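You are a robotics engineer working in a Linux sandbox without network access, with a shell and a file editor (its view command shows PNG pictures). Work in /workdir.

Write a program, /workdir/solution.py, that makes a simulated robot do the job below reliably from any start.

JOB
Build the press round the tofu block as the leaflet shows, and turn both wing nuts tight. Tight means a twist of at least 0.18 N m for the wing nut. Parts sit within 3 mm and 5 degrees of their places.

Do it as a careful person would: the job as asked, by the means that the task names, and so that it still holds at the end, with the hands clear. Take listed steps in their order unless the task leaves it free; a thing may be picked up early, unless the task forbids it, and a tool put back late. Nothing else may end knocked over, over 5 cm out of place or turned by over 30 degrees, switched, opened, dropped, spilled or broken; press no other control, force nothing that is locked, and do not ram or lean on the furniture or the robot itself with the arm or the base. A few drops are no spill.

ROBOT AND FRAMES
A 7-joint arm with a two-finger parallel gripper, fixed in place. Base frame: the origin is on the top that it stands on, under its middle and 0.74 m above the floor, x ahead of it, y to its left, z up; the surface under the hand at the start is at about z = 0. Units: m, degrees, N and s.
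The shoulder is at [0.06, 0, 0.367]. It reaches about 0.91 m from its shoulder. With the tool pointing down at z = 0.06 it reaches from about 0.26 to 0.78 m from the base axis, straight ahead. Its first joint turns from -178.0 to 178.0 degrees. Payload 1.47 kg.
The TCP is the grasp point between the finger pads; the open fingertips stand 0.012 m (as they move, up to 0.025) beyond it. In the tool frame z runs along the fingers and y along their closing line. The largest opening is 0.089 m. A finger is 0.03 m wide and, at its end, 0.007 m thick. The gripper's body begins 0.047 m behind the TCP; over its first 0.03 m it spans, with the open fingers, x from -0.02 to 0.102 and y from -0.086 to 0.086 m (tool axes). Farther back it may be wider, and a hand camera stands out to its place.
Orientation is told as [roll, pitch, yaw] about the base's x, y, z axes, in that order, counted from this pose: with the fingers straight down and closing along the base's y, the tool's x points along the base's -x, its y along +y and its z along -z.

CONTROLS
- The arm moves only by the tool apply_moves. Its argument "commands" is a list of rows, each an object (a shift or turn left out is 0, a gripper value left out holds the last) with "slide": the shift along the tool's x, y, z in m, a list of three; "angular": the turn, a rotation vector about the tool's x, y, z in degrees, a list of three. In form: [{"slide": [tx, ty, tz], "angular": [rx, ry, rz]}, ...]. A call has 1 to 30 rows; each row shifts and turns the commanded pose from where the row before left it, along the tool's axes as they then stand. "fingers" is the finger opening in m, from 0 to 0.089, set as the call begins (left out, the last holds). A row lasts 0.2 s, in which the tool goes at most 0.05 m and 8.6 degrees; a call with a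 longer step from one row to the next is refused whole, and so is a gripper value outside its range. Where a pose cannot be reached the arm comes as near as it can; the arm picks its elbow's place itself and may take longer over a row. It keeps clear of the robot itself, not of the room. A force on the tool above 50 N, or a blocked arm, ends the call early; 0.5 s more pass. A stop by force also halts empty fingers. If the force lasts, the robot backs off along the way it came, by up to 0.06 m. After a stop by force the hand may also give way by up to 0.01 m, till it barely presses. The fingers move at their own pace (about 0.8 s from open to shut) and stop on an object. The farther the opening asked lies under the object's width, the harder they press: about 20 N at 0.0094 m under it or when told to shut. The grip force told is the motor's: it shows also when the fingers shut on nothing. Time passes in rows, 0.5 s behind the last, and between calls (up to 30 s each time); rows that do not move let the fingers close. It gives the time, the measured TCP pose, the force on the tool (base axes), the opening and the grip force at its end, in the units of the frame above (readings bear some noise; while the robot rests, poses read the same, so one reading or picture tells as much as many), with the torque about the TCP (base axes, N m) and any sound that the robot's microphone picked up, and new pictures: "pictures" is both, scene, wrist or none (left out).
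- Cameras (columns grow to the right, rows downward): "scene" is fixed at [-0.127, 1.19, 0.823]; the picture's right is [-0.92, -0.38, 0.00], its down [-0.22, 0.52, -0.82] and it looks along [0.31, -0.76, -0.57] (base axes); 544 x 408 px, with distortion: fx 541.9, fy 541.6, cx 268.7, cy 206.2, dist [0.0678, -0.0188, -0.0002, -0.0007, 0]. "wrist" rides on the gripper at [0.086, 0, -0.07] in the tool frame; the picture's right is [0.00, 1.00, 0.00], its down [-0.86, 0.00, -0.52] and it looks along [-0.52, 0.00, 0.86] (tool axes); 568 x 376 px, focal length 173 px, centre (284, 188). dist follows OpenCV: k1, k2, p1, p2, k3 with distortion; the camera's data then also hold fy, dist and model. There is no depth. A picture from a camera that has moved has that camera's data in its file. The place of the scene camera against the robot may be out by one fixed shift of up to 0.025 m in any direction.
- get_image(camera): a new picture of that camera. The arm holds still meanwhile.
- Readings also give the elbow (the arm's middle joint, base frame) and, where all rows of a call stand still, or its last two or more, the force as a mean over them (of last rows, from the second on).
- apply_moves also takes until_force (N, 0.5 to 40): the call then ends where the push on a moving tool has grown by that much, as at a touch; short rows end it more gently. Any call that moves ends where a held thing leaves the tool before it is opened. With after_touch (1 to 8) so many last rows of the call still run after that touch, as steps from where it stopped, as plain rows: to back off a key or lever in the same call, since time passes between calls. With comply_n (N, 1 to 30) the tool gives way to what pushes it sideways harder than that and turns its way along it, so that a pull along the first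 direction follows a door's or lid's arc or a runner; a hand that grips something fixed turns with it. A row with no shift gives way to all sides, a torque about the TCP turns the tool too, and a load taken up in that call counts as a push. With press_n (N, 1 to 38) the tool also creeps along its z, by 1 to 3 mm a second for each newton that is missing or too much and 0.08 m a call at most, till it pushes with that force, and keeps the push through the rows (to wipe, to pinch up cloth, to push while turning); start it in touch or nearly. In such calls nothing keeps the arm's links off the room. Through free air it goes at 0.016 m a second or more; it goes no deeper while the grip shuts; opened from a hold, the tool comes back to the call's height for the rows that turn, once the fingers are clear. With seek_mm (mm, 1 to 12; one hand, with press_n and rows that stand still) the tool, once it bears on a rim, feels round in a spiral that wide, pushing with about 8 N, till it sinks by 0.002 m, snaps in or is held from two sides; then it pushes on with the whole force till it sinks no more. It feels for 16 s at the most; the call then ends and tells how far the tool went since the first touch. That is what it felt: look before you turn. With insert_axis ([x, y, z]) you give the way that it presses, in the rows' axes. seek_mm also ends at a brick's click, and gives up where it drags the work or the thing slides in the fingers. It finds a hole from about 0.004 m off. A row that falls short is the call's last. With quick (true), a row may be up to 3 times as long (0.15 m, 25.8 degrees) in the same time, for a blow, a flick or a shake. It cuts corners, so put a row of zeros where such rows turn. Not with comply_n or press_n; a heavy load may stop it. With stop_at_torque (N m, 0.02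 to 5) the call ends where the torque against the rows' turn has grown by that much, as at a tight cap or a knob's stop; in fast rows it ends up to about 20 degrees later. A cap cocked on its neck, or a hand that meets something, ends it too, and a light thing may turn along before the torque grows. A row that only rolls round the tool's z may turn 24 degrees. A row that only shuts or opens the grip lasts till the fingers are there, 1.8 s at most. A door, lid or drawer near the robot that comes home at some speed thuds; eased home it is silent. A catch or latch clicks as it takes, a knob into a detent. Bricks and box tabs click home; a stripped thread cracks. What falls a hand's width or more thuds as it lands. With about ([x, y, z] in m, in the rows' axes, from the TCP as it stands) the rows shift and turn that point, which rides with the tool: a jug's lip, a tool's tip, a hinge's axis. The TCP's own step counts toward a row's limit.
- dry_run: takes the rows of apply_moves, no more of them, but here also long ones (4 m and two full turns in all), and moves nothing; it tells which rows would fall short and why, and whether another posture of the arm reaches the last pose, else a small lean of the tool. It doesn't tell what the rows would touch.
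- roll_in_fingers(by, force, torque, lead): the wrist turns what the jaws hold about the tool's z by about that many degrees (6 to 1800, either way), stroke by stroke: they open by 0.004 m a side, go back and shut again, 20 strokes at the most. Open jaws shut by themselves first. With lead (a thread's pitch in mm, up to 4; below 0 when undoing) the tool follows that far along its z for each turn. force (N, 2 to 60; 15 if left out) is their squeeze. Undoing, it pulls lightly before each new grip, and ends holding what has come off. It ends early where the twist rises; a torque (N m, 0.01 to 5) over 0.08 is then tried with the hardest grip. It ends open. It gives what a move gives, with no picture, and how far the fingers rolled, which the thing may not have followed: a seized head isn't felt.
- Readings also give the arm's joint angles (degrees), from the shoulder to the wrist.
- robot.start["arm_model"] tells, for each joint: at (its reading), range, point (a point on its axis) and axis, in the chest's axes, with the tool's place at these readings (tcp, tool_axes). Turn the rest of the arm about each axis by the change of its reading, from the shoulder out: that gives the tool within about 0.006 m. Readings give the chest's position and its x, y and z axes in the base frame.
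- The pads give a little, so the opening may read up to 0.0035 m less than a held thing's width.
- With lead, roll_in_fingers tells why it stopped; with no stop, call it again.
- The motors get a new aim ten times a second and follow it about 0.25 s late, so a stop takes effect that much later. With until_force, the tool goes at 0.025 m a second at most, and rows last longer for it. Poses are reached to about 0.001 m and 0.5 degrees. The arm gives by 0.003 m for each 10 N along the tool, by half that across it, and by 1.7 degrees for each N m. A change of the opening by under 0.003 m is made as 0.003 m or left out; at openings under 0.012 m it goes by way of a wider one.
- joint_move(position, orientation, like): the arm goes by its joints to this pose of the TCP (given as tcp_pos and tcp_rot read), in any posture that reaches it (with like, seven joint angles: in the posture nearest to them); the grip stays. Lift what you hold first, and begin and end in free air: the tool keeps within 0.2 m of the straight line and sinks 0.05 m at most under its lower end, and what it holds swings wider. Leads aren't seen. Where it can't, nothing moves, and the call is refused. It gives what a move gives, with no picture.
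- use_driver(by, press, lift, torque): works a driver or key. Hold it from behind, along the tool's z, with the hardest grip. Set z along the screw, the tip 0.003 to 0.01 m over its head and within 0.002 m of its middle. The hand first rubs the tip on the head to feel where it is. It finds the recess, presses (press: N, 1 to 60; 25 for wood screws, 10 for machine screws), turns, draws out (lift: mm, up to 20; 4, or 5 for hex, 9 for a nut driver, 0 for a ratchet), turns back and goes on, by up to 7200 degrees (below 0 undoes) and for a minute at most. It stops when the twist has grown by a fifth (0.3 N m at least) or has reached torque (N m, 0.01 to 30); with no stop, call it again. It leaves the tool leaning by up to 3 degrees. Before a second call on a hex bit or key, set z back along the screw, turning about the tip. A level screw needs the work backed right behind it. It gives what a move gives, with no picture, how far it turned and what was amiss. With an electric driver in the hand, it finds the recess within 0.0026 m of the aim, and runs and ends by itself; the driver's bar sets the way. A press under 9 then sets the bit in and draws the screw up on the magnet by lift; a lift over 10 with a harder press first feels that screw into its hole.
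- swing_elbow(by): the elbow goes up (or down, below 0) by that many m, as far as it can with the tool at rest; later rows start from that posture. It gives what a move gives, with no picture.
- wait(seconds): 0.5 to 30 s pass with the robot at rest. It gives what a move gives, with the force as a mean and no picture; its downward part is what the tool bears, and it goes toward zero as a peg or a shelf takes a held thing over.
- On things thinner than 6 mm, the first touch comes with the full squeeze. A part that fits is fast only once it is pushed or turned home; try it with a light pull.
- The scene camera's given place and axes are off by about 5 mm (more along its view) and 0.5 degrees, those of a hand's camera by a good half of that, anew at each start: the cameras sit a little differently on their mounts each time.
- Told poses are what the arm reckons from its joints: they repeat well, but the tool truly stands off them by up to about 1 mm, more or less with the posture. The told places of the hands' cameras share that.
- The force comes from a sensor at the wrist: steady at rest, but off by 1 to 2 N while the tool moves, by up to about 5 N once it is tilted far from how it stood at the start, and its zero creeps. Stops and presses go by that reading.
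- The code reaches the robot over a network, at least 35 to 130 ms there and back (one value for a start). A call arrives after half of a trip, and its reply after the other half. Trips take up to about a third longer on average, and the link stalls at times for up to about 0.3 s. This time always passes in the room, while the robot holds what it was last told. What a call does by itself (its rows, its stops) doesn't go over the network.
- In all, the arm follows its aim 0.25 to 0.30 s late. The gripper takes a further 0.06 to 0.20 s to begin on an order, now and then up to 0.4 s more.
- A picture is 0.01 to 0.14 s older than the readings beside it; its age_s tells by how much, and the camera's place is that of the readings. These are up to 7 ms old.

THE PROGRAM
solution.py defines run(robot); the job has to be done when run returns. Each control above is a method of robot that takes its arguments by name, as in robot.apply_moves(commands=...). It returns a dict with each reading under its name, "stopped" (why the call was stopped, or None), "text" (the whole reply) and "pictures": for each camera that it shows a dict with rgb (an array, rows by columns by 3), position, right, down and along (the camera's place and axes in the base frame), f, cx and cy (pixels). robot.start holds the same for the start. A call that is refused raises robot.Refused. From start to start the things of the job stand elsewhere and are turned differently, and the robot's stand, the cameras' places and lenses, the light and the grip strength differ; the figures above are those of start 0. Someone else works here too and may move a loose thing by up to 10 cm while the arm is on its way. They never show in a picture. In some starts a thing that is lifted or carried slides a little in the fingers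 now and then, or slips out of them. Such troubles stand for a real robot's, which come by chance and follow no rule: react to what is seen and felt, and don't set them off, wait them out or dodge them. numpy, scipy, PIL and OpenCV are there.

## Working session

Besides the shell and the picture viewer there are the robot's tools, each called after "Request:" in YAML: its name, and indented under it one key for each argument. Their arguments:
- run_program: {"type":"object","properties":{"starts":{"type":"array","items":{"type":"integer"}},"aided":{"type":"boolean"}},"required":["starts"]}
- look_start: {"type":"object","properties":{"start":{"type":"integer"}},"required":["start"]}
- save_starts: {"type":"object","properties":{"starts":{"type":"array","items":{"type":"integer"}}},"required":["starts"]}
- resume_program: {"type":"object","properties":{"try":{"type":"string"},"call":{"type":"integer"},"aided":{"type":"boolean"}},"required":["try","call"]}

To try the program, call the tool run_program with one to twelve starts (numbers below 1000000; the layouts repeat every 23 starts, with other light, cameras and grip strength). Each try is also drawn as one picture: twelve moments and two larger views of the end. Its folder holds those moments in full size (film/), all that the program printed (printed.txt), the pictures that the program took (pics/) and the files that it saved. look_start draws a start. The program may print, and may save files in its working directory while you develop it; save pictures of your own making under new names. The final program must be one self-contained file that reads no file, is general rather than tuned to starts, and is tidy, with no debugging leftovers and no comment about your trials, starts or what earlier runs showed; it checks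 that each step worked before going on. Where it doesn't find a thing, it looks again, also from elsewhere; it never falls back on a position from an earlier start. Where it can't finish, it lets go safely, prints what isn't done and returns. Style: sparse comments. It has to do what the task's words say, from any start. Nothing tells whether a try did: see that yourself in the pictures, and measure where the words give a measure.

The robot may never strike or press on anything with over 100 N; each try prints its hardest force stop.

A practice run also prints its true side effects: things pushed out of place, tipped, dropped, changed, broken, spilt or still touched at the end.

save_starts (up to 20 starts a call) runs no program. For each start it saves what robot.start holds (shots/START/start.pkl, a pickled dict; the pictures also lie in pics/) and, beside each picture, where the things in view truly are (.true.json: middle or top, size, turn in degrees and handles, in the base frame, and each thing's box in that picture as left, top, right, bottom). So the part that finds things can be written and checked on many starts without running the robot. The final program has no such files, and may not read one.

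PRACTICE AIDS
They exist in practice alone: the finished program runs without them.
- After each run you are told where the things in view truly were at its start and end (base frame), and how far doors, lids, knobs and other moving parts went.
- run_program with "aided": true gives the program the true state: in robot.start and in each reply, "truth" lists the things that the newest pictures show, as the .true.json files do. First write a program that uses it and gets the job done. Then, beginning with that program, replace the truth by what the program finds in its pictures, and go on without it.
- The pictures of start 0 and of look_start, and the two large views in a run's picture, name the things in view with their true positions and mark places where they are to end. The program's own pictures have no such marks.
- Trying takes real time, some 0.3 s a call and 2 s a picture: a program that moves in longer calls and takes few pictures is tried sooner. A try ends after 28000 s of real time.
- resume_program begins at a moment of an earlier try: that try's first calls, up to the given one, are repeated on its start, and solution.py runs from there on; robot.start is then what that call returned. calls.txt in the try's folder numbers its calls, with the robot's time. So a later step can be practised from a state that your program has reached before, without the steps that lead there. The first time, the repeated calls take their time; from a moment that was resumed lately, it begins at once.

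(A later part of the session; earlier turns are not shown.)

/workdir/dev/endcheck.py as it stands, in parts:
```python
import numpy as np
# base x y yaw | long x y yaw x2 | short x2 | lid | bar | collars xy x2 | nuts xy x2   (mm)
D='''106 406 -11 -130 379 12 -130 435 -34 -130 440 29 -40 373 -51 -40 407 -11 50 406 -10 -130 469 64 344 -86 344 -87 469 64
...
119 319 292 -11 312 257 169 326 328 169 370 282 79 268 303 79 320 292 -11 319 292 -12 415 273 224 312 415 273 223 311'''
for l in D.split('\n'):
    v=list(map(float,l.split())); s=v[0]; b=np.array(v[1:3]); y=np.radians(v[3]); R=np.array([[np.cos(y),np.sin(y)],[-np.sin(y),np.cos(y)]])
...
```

Request:
run_program:
  starts: [215,219,220,221,222,223,224,225,226,227,228,229]

```text
start 215: the program ran to its end; ended at 1247 s after 586 calls; force stops 0; side effects: none; picture: runs/093_start215/film.png
truly, at the start (base frame, m): tofu press base middle [0.351, 0.279, 0.07], turned -91.0 degrees; tofu block middle [0.214, 0.039, 0.028], turned -89.0 degrees; long mould side middle [0.198, 0.561, 0.041], turned -90.0 degrees; short mould side middle [0.348, 0.561, 0.037], turned -90.0 degrees; black collar middle [0.277, 0.085, 0.016], turned -13.0 degrees; long mould side middle [0.273, 0.561, 0.041], turned -90.0 degrees; short mould side middle [0.423, 0.562, 0.037], turned -90.0 degrees; black collar middle [0.359, 0.031, 0.016], turned -16.0 degrees; press lid middle [0.255, -0.209, 0.028], turned -51.0 degrees; press bar middle [0.411, -0.033, 0.018], turned -89.0 degrees; wing nut middle [0.462, -0.078, 0.019], turned -127.0 degrees; wing nut middle [0.309, -0.076, 0.019], turned 120.0 degrees; tofu press leaflet middle [0.597, 0.278, 0.133], turned -91.0 degrees; teal board middle [0.311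, -0.034, 0.005], turned -89.0 degrees
truly, at the end (base frame, m): tofu press base middle [0.353, 0.276, 0.07], turned -93.0 degrees; long mould side middle [0.317, 0.279, 0.051], turned -93.0 degrees; short mould side middle [0.356, 0.329, 0.055], turned 177.0 degrees; black collar middle [0.348, 0.179, 0.126], turned 56.0 degrees; long mould side middle [0.389, 0.274, 0.051], turned -93.0 degrees; short mould side middle [0.35, 0.225, 0.055], turned -3.0 degrees; black collar middle [0.359, 0.373, 0.126], turned 22.0 degrees; press lid middle [0.354, 0.277, 0.084], turned 87.0 degrees; press bar middle [0.354, 0.275, 0.112], turned -93.0 degrees; wing nut middle [0.359, 0.374, 0.143], turned -86.0 degrees; wing nut middle [0.347, 0.178, 0.143], turned -118.0 degrees; tofu press leaflet middle [0.597, 0.278, 0.133], turned -91.0 degrees; teal board middle [0.311, -0.034, 0.005], turned -89.0 degrees
Trying again: the collar isn't where it was.
The press is built and both wing nuts are tight.

start 219: the program ran to its end; ended at 1255 s after 607 calls; force stops 0; side effects: none; picture: runs/093_start219/film.png
truly, at the start (base frame, m): tofu press base middle [0.302, 0.333, 0.07], turned -89.0 degrees; tofu block middle [0.208, 0.104, 0.028], turned -89.0 degrees; long mould side middle [0.198, 0.62, 0.041], turned -90.0 degrees; short mould side middle [0.348, 0.62, 0.037], turned -90.0 degrees; black collar middle [0.273, 0.112, 0.016], turned -173.0 degrees; long mould side middle [0.273, 0.62, 0.041], turned -90.0 degrees; short mould side middle [0.423, 0.62, 0.037], turned -90.0 degrees; black collar middle [0.456, 0.06, 0.016], turned 22.0 degrees; press lid middle [0.235, -0.077, 0.03], turned 34.0 degrees; press bar middle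 [0.404, 0.031, 0.018], turned -89.0 degrees; wing nut middle [0.461, -0.063, 0.019], turned 126.0 degrees; wing nut middle [0.362, -0.139, 0.009], turned 105.0 degrees
truly, at the end (base frame, m): tofu press base middle [0.302, 0.333, 0.07], turned -90.0 degrees; long mould side middle [0.266, 0.333, 0.051], turned -90.0 degrees; short mould side middle [0.302, 0.385, 0.055], turned -180.0 degrees; black collar middle [0.303, 0.235, 0.126], turned -70.0 degrees; long mould side middle [0.338, 0.333, 0.051], turned -90.0 degrees; short mould side middle [0.302, 0.281, 0.055], turned 0.0 degrees; black collar middle [0.301, 0.431, 0.126], turned 96.0 degrees; press lid middle [0.302, 0.333, 0.084], turned 90.0 degrees; press bar middle [0.302, 0.332, 0.112], turned 90.0 degrees; wing nut middle [0.301, 0.431, 0.143], turned 117.0 degrees; wing nut middle [0.302, 0.235, 0.143], turned -94.0 degrees; teal board middle [0.304, 0.03, 0.005], turned -89.0 degrees; tofu press leaflet middle [0.59, 0.388, 0.133], turned -90.0 degrees
Trying again: the fingers didn't get down to the collar.
Trying again: the wing nut isn't in the fingers.
The press is built and both wing nuts are tight.

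start 220: the program ran to its end; ended at 1258 s after 624 calls; force stops 0; side effects: none; picture: runs/093_start220/film.png
truly, at the start (base frame, m): tofu press base middle [0.332, 0.298, 0.07], turned -87.0 degrees; tofu block middle [0.196, 0.033, 0.028], turned -90.0 degrees; long mould side middle [0.198, 0.592, 0.041], turned -89.0 degrees; short mould side middle [0.348, 0.594, 0.037], turned -89.0 degrees; black collar middle [0.297, 0.101, 0.016], turned 170.0 degrees; long mould side middle [0.273, 0.593, 0.041], turned -89.0 degrees; short mould side middle [0.423, 0.594, 0.037], turned -89.0 degrees; black collar middle [0.301, -0.001, 0.016], turned -90.0 degrees; press lid middle [0.229, -0.131, 0.03], turned -8.0 degrees; press bar middle [0.44, -0.09, 0.018], turned -67.0 degrees; wing nut middle [0.31, -0.038, 0.019], turned 11.0 degrees; wing nut middle [0.331, -0.183, 0.019], turned 64.0 degrees; teal board middle [0.291, -0.041, 0.005], turned -90.0 degrees; tofu press leaflet middle [0.595, 0.295, 0.133], turned -91.0 degrees
truly, at the end (base frame, m): tofu press base middle [0.329, 0.298, 0.07], turned -86.0 degrees; long mould side middle [0.293, 0.295, 0.051], turned -86.0 degrees; short mould side middle [0.326, 0.35, 0.055], turned -176.0 degrees; black collar middle [0.336, 0.2, 0.126], turned 84.0 degrees; long mould side middle [0.365, 0.3, 0.051], turned -86.0 degrees; short mould side middle [0.333, 0.246, 0.055], turned 4.0 degrees; black collar middle [0.323, 0.396, 0.126], turned -163.0 degrees; press lid middle [0.329, 0.298, 0.084], turned 94.0 degrees; press bar middle [0.329, 0.297, 0.112], turned 94.0 degrees; wing nut middle [0.322, 0.395, 0.143], turned 86.0 degrees; wing nut middle [0.336, 0.2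, 0.143], turned 86.0 degrees; tofu press leaflet middle [0.595, 0.295, 0.133], turned -91.0 degrees; teal board middle [0.291, -0.041, 0.005], turned -90.0 degrees
Trying again: the wing nut isn't in the fingers.
The press is built and both wing nuts are tight.

start 221: the program ran to its end; ended at 1193 s after 593 calls; force stops 0; side effects: none; picture: runs/093_start221/film.png
truly, at the start (base frame, m): tofu press base middle [0.408, -0.011, 0.07], turned -130.0 degrees; tofu block middle [0.175, -0.169, 0.028], turned 152.0 degrees; long mould side middle [0.559, 0.292, 0.041], turned -136.0 degrees; short mould side middle [0.664, 0.184, 0.037], turned -136.0 degrees; black collar middle [0.311, -0.136, 0.016], turned 56.0 degrees; long mould side middle [0.611, 0.238, 0.041], turned -136.0 degrees; short mould side middle [0.716, 0.131, 0.037], turned -136.0 degrees; black collar middle [0.136, -0.241, 0.016], turned 83.0 degrees; press lid middle [0.023, -0.291, 0.03], turned -133.0 degrees; press bar middle [0.274, -0.388, 0.018], turned 131.0 degrees; wing nut middle [0.137, -0.427, 0.009], turned -97.0 degrees; wing nut middle [0.077, -0.342, 0.019], turned 34.0 degrees; green board middle [0.654, 0.223, 0.011], turned -136.0 degrees
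truly, at the end (base frame, m): tofu press base middle [0.407, -0.011, 0.07], turned -130.0 degrees; long mould side middle [0.38, 0.013, 0.051], turned -130.0 degrees; short mould side middle [0.441, 0.03, 0.055], turned -40.0 degrees; black collar middle [0.47, 0.064, 0.126], turned -135.0 degrees; long mould side middle [0.435, -0.033, 0.051], turned -130.0 degrees; short mould side middle [0.374, -0.05, 0.055], turned -40.0 degrees; black collar middle [0.345, -0.086, 0.126], turned -16.0 degrees; press lid middle [0.407, -0.009, 0.084], turned 50.0 degrees; press bar middle [0.408, -0.01, 0.112], turned -130.0 degrees; wing nut middle [0.344, -0.086, 0.143], turned 162.0 degrees; wing nut middle [0.47, 0.065, 0.143], turned 56.0 degrees; teal board middle [0.2, -0.243, 0.005], turned -135.0 degrees; tofu press leaflet middle [0.614, -0.218, 0.133], turned -135.0 degrees
The press is built and both wing nuts are tight.

start 222: the program ran to its end; ended at 1177 s after 570 calls; force stops 0; side effects: none; picture: runs/093_start222/film.png
truly, at the start (base frame, m): tofu press base middle [0.34, -0.319, 0.07], turned 179.0 degrees; tofu block middle [0.113, -0.218, 0.028], turned 179.0 degrees; long mould side middle [0.67, -0.198, 0.041], turned -180.0 degrees; short mould side middle [0.67, -0.348, 0.037], turned -180.0 degrees; black collar middle [0.152, -0.389, 0.016], turned -175.0 degrees; long mould side middle [0.67, -0.273, 0.041], turned -180.0 degrees; short mould side middle [0.67, -0.423, 0.037], turned -180.0 degrees; black collar middle [-0.062, -0.456, 0.016], turned -151.0 degrees; press lid middle [-0.091, -0.237, 0.03], turned -163.0 degrees; press bar middle [0.042, -0.487, 0.017], turned 69.0 degrees; wing nut middle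 [0.073, -0.316, 0.019], turned -93.0 degrees; wing nut middle [-0.039, -0.386, 0.019], turned -115.0 degrees; teal board middle [0.037, -0.312, 0.005], turned 179.0 degrees; tofu press leaflet middle [0.381, -0.595, 0.133], turned -179.0 degrees
truly, at the end (base frame, m): tofu press base middle [0.337, -0.318, 0.07], turned 179.0 degrees; long mould side middle [0.338, -0.282, 0.051], turned 180.0 degrees; short mould side middle [0.389, -0.318, 0.055], turned 89.0 degrees; black collar middle [0.435, -0.32, 0.126], turned -171.0 degrees; long mould side middle [0.337, -0.354, 0.051], turned 179.0 degrees; short mould side middle [0.285, -0.318, 0.055], turned -91.0 degrees; black collar middle [0.239, -0.317, 0.126], turned -123.0 degrees; press lid middle [0.338, -0.319, 0.084], turned -1.0 degrees; press bar middle [0.336, -0.319, 0.112], turned 179.0 degrees; wing nut middle [0.435, -0.319, 0.143], turned 176.0 degrees; wing nut middle [0.239, -0.317, 0.143], turned -9.0 degrees; teal board middle [0.037, -0.312, 0.005], turned 179.0 degrees; tofu press leaflet middle [0.381, -0.595, 0.133], turned -179.0 degrees
The press is built and both wing nuts are tight.

start 223: the program ran to its end; ended at 1248 s after 600 calls; force stops 0; side effects: none; picture: runs/093_start223/film.png
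truly, at the start (base frame, m): tofu press base middle [0.297, 0.288, 0.07], turned -88.0 degrees; tofu block middle [0.251, 0.02, 0.028], turned 42.0 degrees; long mould side middle [0.198, 0.57, 0.041], turned -90.0 degrees; short mould side middle [0.348, 0.57, 0.037], turned -90.0 degrees; black collar middle [0.318, 0.103, 0.016], turned -60.0 degrees; long mould side middle [0.273, 0.57, 0.041], turned -90.0 degrees; short mould side middle [0.423, 0.57, 0.037], turned -90.0 degrees; black collar middle [0.343, -0.025, 0.016], turned -122.0 degrees; press lid middle [0.237, -0.107, 0.03], turned 100.0 degrees; press bar middle [0.413, -0.03, 0.018], turned -90.0 degrees; wing nut middle [0.31, -0.091, 0.019], turned 26.0 degrees; wing nut middle [0.272, -0.212, 0.008], turned -10.0 degrees; tofu press leaflet middle [0.588, 0.28, 0.133], turned -90.0 degrees
truly, at the end (base frame, m): tofu press base middle [0.296, 0.287, 0.07], turned -88.0 degrees; long mould side middle [0.261, 0.286, 0.051], turned -88.0 degrees; short mould side middle [0.295, 0.339, 0.055], turned 2.0 degrees; black collar middle [0.293, 0.384, 0.126], turned -27.0 degrees; long mould side middle [0.332, 0.288, 0.051], turned -88.0 degrees; short mould side middle [0.299, 0.235, 0.055], turned 2.0 degrees; black collar middle [0.299, 0.188, 0.126], turned 13.0 degrees; press lid middle [0.296, 0.287, 0.084], turned -88.0 degrees; press bar middle [0.295, 0.287, 0.112], turned 92.0 degrees; wing nut middle [0.293, 0.385, 0.143], turned 98.0 degrees; wing nut middle [0.3, 0.189, 0.143], turned 83.0 degrees; teal board middle [0.313, -0.03, 0.005], turned -90.0 degrees; tofu press leaflet middle [0.595, 0.281, 0.133], turned -90.0 degrees; green board middle [0.313, 0.59, 0.011], turned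 -90.0 degrees
The press is built and both wing nuts are tight.

start 224: the program ran to its end; ended at 1186 s after 595 calls; force stops 0; side effects: none; picture: runs/093_start224/film.png
truly, at the start (base frame, m): tofu press base middle [0.303, 0.253, 0.07], turned -88.0 degrees; tofu block middle [0.199, -0.009, 0.028], turned -90.0 degrees; long mould side middle [0.197, 0.539, 0.041], turned -89.0 degrees; short mould side middle [0.347, 0.542, 0.037], turned -89.0 degrees; black collar middle [0.281, 0.068, 0.016], turned 132.0 degrees; long mould side middle [0.272, 0.54, 0.041], turned -89.0 degrees; short mould side middle [0.422, 0.544, 0.037], turned -89.0 degrees; black collar middle [0.503, -0.065, 0.006], turned 143.0 degrees; press lid middle [0.227, -0.242, 0.03], turned -47.0 degrees; press bar middle [0.394, -0.083, 0.018], turned -90.0 degrees; wing nut middle [0.355, -0.115, 0.019], turned -96.0 degrees; wing nut middle [0.393, -0.251, 0.009], turned -96.0 degrees; teal board middle [0.294, -0.083, 0.005], turned -90.0 degrees; tofu press leaflet middle [0.595, 0.249, 0.133], turned -92.0 degrees
truly, at the end (base frame, m): tofu press base middle [0.302, 0.252, 0.07], turned -89.0 degrees; long mould side middle [0.266, 0.252, 0.051], turned -89.0 degrees; short mould side middle [0.3, 0.304, 0.055], turned 1.0 degrees; black collar middle [0.305, 0.154, 0.126], turned -20.0 degrees; long mould side middle [0.338, 0.253, 0.051], turned -89.0 degrees; short mould side middle [0.303, 0.201, 0.055], turned 2.0 degrees; black collar middle [0.3, 0.349, 0.126], turned 34.0 degrees; press lid middle [0.302, 0.252, 0.084], turned -89.0 degrees; press bar middle [0.302, 0.252, 0.112], turned -89.0 degrees; wing nut middle [0.3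, 0.35, 0.143], turned 83.0 degrees; wing nut middle [0.304, 0.154, 0.143], turned 96.0 degrees; teal board middle [0.294, -0.083, 0.005], turned -90.0 degrees; tofu press leaflet middle [0.595, 0.249, 0.133], turned -92.0 degrees
Trying again: the lid isn't in the fingers.
The press is built and both wing nuts are tight.

start 225: the program ran to its end; ended at 1092 s after 562 calls; force stops 0; side effects: none; picture: runs/093_start225/film.png
truly, at the start (base frame, m): tofu press base middle [0.342, 0.279, 0.07], turned -88.0 degrees; tofu block middle [0.212, 0.05, 0.028], turned -92.0 degrees; long mould side middle [0.191, 0.582, 0.041], turned -91.0 degrees; short mould side middle [0.341, 0.58, 0.037], turned -91.0 degrees; black collar middle [0.283, 0.123, 0.016], turned -60.0 degrees; long mould side middle [0.266, 0.581, 0.041], turned -91.0 degrees; short mould side middle [0.416, 0.579, 0.037], turned -91.0 degrees; black collar middle [0.272, -0.007, 0.016], turned -92.0 degrees; press lid middle [0.233, -0.118, 0.03], turned 0.0 degrees; press bar middle [0.405, -0.117, 0.018], turned 64.0 degrees; wing nut middle [0.314, -0.068, 0.021], turned -92.0 degrees; wing nut middle [0.31, 0.027, 0.019], turned 84.0 degrees; green board middle [0.306, 0.601, 0.011], turned -91.0 degrees
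truly, at the end (base frame, m): tofu press base middle [0.342, 0.279, 0.07], turned -88.0 degrees; long mould side middle [0.306, 0.278, 0.051], turned -88.0 degrees; short mould side middle [0.341, 0.331, 0.055], turned 2.0 degrees; black collar middle [0.339, 0.376, 0.126], turned 138.0 degrees; long mould side middle [0.378, 0.28, 0.051], turned -88.0 degrees; short mould side middle [0.344, 0.227, 0.055], turned 2.0 degrees; black collar middle [0.345, 0.181, 0.126], turned -33.0 degrees; press lid middle [0.342, 0.279, 0.084], turned -88.0 degrees; press bar middle [0.343, 0.278, 0.112], turned -88.0 degrees; wing nut middle [0.339, 0.377, 0.143], turned 83.0 degrees; wing nut middle [0.345, 0.181, 0.143], turned -108.0 degrees; tofu press leaflet middle [0.598, 0.228, 0.133], turned -89.0 degrees; teal board middle [0.305, -0.028, 0.005], turned -92.0 degrees
The press is built and both wing nuts are tight.

start 226: the program ran to its end; ended at 1087 s after 548 calls; force stops 0; side effects: none; picture: runs/093_start226/film.png
truly, at the start (base frame, m): tofu press base middle [0.456, 0.058, 0.07], turned -148.0 degrees; tofu block middle [0.273, -0.065, 0.028], turned 39.0 degrees; long mould side middle [0.614, 0.334, 0.041], turned -135.0 degrees; short mould side middle [0.72, 0.228, 0.037], turned -135.0 degrees; black collar middle [0.39, -0.113, 0.016], turned -118.0 degrees; long mould side middle [0.667, 0.281, 0.041], turned -135.0 degrees; short mould side middle [0.773, 0.174, 0.037], turned -135.0 degrees; black collar middle [0.321, -0.171, 0.016], turned -42.0 degrees; press lid middle [0.095, -0.228, 0.03], turned 28.0 degrees; press bar middle [0.316, -0.253, 0.018], turned -136.0 degrees; wing nut middle [0.281, -0.207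, 0.019], turned -172.0 degrees; wing nut middle [0.203, -0.349, 0.019], turned -86.0 degrees; green board middle [0.709, 0.266, 0.011], turned -135.0 degrees
truly, at the end (base frame, m): tofu press base middle [0.454, 0.057, 0.07], turned -149.0 degrees; long mould side middle [0.436, 0.088, 0.051], turned -149.0 degrees; short mould side middle [0.5, 0.084, 0.055], turned 121.0 degrees; black collar middle [0.538, 0.108, 0.126], turned -148.0 degrees; long mould side middle [0.474, 0.027, 0.051], turned -149.0 degrees; short mould side middle [0.411, 0.03, 0.055], turned 122.0 degrees; black collar middle [0.371, 0.007, 0.126], turned 129.0 degrees; press lid middle [0.455, 0.057, 0.084], turned -149.0 degrees; press bar middle [0.454, 0.057, 0.112], turned 32.0 degrees; wing nut middle [0.538, 0.108, 0.143], turned -124.0 degrees; wing nut middle [0.371, 0.006, 0.143], turned 54.0 degrees; teal board middle [0.247, -0.181, 0.005], turned -137.0 degrees; tofu press leaflet middle [0.684, -0.147, 0.133], turned -135.0 degrees
The press is built and both wing nuts are tight.

start 227: the program ran to its end; ended at 1414 s after 674 calls; force stops 0; side effects: none; picture: runs/093_start227/film.png
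truly, at the start (base frame, m): tofu press base middle [0.366, 0.287, 0.07], turned -95.0 degrees; tofu block middle [0.201, 0.037, 0.028], turned -89.0 degrees; long mould side middle [0.198, 0.57, 0.041], turned -90.0 degrees; short mould side middle [0.348, 0.57, 0.037], turned -90.0 degrees; black collar middle [0.363, 0.107, 0.016], turned -120.0 degrees; long mould side middle [0.273, 0.57, 0.041], turned -90.0 degrees; short mould side middle [0.423, 0.57, 0.037], turned -90.0 degrees; black collar middle [0.267, -0.006, 0.016], turned 47.0 degrees; press lid middle [0.223, -0.126, 0.03], turned -127.0 degrees; press bar middle [0.475, -0.086, 0.017], turned -22.0 degrees; wing nut middle [0.381, -0.206, 0.009], turned 97.0 degrees; wing nut middle [0.256, -0.222, 0.009], turned -112.0 degrees; green board middle [0.313, 0.59, 0.011], turned -90.0 degrees
truly, at the end (base frame, m): tofu press base middle [0.365, 0.286, 0.07], turned -95.0 degrees; long mould side middle [0.329, 0.29, 0.051], turned -95.0 degrees; short mould side middle [0.369, 0.338, 0.055], turned 175.0 degrees; black collar middle [0.374, 0.384, 0.126], turned -96.0 degrees; long mould side middle [0.401, 0.283, 0.051], turned -95.0 degrees; short mould side middle [0.36, 0.234, 0.055], turned -5.0 degrees; black collar middle [0.357, 0.189, 0.126], turned 153.0 degrees; press lid middle [0.365, 0.286, 0.084], turned -95.0 degrees; press bar middle [0.366, 0.285, 0.112], turned 85.0 degrees; wing nut middle [0.374, 0.384, 0.143], turned 92.0 degrees; wing nut middle [0.357, 0.188, 0.143], turned 60.0 degrees; tofu press leaflet middle [0.591, 0.266, 0.133], turned -88.0 degrees; teal board middle [0.296, -0.037, 0.005], turned -89.0 degrees
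Trying again: the fingers didn't get down to the collar.
Trying again: the fingers didn't get down to the collar.
Trying again: the wing nut isn't in the fingers.
Trying again: the wing nut isn't in the fingers.
The press is built and both wing nuts are tight.

start 228: the program ran to its end; ended at 1282 s after 595 calls; force stops 0; side effects: none; picture: runs/093_start228/film.png
truly, at the start (base frame, m): tofu press base middle [0.322, 0.245, 0.07], turned -6.0 degrees; tofu block middle [0.237, -0.266, 0.024], turned -172.0 degrees; long mould side middle [0.198, 0.52, 0.041], turned -90.0 degrees; short mould side middle [0.348, 0.52, 0.037], turned -90.0 degrees; black collar middle [0.255, 0.013, 0.016], turned 48.0 degrees; long mould side middle [0.273, 0.52, 0.041], turned -90.0 degrees; short mould side middle [0.423, 0.52, 0.037], turned -90.0 degrees; black collar middle [0.411, -0.258, 0.006], turned -150.0 degrees; press lid middle [0.254, -0.111, 0.03], turned -95.0 degrees; press bar middle [0.419, -0.061, 0.018], turned 93.0 degrees; wing nut middle [0.338, -0.09, 0.019], turned 165.0 degrees; wing nut middle [0.333, -0.252, 0.009], turned 116.0 degrees; tofu press leaflet middle [0.597, 0.166, 0.133], turned -89.0 degrees; teal board middle [0.308, -0.082, 0.005], turned -89.0 degrees
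truly, at the end (base frame, m): tofu press base middle [0.321, 0.242, 0.07], turned -8.0 degrees; long mould side middle [0.315, 0.206, 0.051], turned 172.0 degrees; short mould side middle [0.372, 0.234, 0.055], turned -98.0 degrees; black collar middle [0.224, 0.255, 0.126], turned 36.0 degrees; long mould side middle [0.325, 0.277, 0.051], turned 172.0 degrees; short mould side middle [0.269, 0.248, 0.055], turned 82.0 degrees; black collar middle [0.418, 0.229, 0.126], turned -68.0 degrees; press lid middle [0.321, 0.241, 0.084], turned 172.0 degrees; press bar middle [0.321, 0.241, 0.112], turned 172.0 degrees; wing nut middle [0.418, 0.228, 0.143], turned 79.0 degrees; wing nut middle [0.224, 0.255, 0.143], turned 95.0 degrees; green board middle [0.313, 0.54, 0.011], turned -90.0 degrees; tofu press leaflet middle [0.597, 0.166, 0.133], turned -89.0 degrees; teal board middle [0.308, -0.082, 0.005], turned -89.0 degrees
Trying again: the wing nut isn't in the fingers.
The press is built and both wing nuts are tight.

start 229: the program ran to its end; ended at 1223 s after 612 calls; force stops 0; side effects: none; picture: runs/093_start229/film.png
truly, at the start (base frame, m): tofu press base middle [0.486, 0.042, 0.07], turned -136.0 degrees; tofu block middle [0.274, -0.019, 0.028], turned 29.0 degrees; long mould side middle [0.614, 0.334, 0.041], turned -135.0 degrees; short mould side middle [0.72, 0.228, 0.037], turned -135.0 degrees; black collar middle [0.402, -0.086, 0.016], turned -46.0 degrees; long mould side middle [0.667, 0.281, 0.041], turned -135.0 degrees; short mould side middle [0.773, 0.175, 0.037], turned -135.0 degrees; black collar middle [0.289, -0.138, 0.016], turned -138.0 degrees; press lid middle [0.197, -0.124, 0.03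], turned -110.0 degrees; press bar middle [0.317, -0.276, 0.018], turned -166.0 degrees; wing nut middle [0.247, -0.191, 0.019], turned 100.0 degrees; wing nut middle [0.139, -0.286, 0.009], turned -130.0 degrees
truly, at the end (base frame, m): tofu press base middle [0.485, 0.042, 0.07], turned -136.0 degrees; long mould side middle [0.46, 0.068, 0.051], turned -136.0 degrees; short mould side middle [0.447, 0.006, 0.055], turned 134.0 degrees; black collar middle [0.415, -0.025, 0.126], turned 119.0 degrees; long mould side middle [0.51, 0.016, 0.051], turned -136.0 degrees; short mould side middle [0.522, 0.077, 0.055], turned 134.0 degrees; black collar middle [0.556, 0.109, 0.126], turned 66.0 degrees; press lid middle [0.485, 0.042, 0.084], turned -136.0 degrees; press bar middle [0.485, 0.041, 0.112], turned 44.0 degrees; wing nut middle [0.556, 0.11, 0.143], turned -146.0 degrees; wing nut middle [0.414, -0.026, 0.143], turned 37.0 degrees; teal board middle [0.253, -0.158, 0.005], turned -138.0 degrees; tofu press leaflet middle [0.679, -0.159, 0.133], turned -136.0 degrees
Trying again: the fingers didn't get down to the lid.
The press is built and both wing nuts are tight.
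```

```bash
cd /workdir && cp solution.py tmp/solution_final_093.py && cat > dev/endcheck2.py <<'E'
import re
s=open('/workdir/dev/endcheck.py').read()
D='''215 353 276 -93 317 279 -93 389 274 -93 356 329 177 350 225 -3 354 277 87 354 275 -93 348 179 359 373 359 374 347 178
219 302 333 -90 266 333 -90 338 333 -90 302 385 -180 302 281 0 302 333 90 302 332 90 303 235 301 431 301 431 302 235
220 329 298 -86 293 295 -86 365 300 -86 326 350 -176 333 246 4 329 298 94 329 297 94 336 200 323 396 322 395 336 200
221 407 -11 -130 380 13 -130 435 -33 -130 441 30 -40 374 -50 -40 407 -9 50 408 -10 -130 470 64 345 -86 344 -86 470 65
222 337 -318 179 338 -282 180 337 -354 179 389 -318 89 285 -318 -91 338 -319 -1 336 -319 179 435 -320 239 -317 435 -319 239 -317
223 296 287 -88 261 286 -88 332 288 -88 295 339 2 299 235 2 296 287 -88 295 287 92 293 384 299 188 293 385 300 189
224 302 252 -89 266 252 -89 338 253 -89 300 304 1 303 201 2 302 252 -89 302 252 -89 305 154 300 349 300 350 304 154
225 342 279 -88 306 278 -88 378 280 -88 341 331 2 344 227 2 342 279 -88 343 278 -88 339 376 345 181 339 377 345 181
226 454 57 -149 436 88 -149 474 27 -149 500 84 121 411 30 122 455 57 -149 454 57 32 538 108 371 7 538 108 371 6
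227 365 286 -95 329 290 -95 401 283 -95 369 338 175 360 234 -5 365 286 -95 366 285 85 374 384 357 189 374 384 357 188
228 321 242 -8 315 206 172 325 277 172 372 234 -98 269 248 82 321 241 172 321 241 172 224 255 418 229 418 228 224 255
229 485 42 -136 460 68 -136 510 16 -136 447 6 134 522 77 134 485 42 -136 485 41 44 415 -25 556 109 556 110 414 -26'''
exec('import numpy as np\n'+s[s.index("for l in D.split"):])
E
python3 dev/endcheck2.py; python3 - <<'E'
import cv2,glob,numpy as np
ims=[]
for d in sorted(glob.glob('/workdir/runs/093_*')):
    fs=sorted(glob.glob(d+'/pics/*wrist.png'))
    im=cv2.imread(d+'/film.png')[600:,640:]; im=cv2.resize(im,(400,250),interpolation=cv2.INTER_AREA); cv2.putText(im,d[-3:],(3,240),0,0.7,(0,0,255),2); ims.append(im)
cv2.imwrite('/workdir/tmp/n.png',np.vstack([np.hstack(ims[i:i+4]) for i in range(0,12,4)]))
E
```

```text
215 max mm 1.4 max deg 0.0
219 max mm 1.0 max deg 0.0
220 max mm 1.0 max deg 0.0
221 max mm 2.0 max deg 0.0
222 max mm 1.4 max deg 1.0
223 max mm 1.2 max deg 0.0
224 max mm 1.3 max deg 1.0
225 max mm 1.4 max deg 0.0
226 max mm 1.7 max deg 1.0
227 max mm 1.4 max deg 0.0
228 max mm 1.3 max deg 0.0
229 max mm 1.2 max deg 0.0
```

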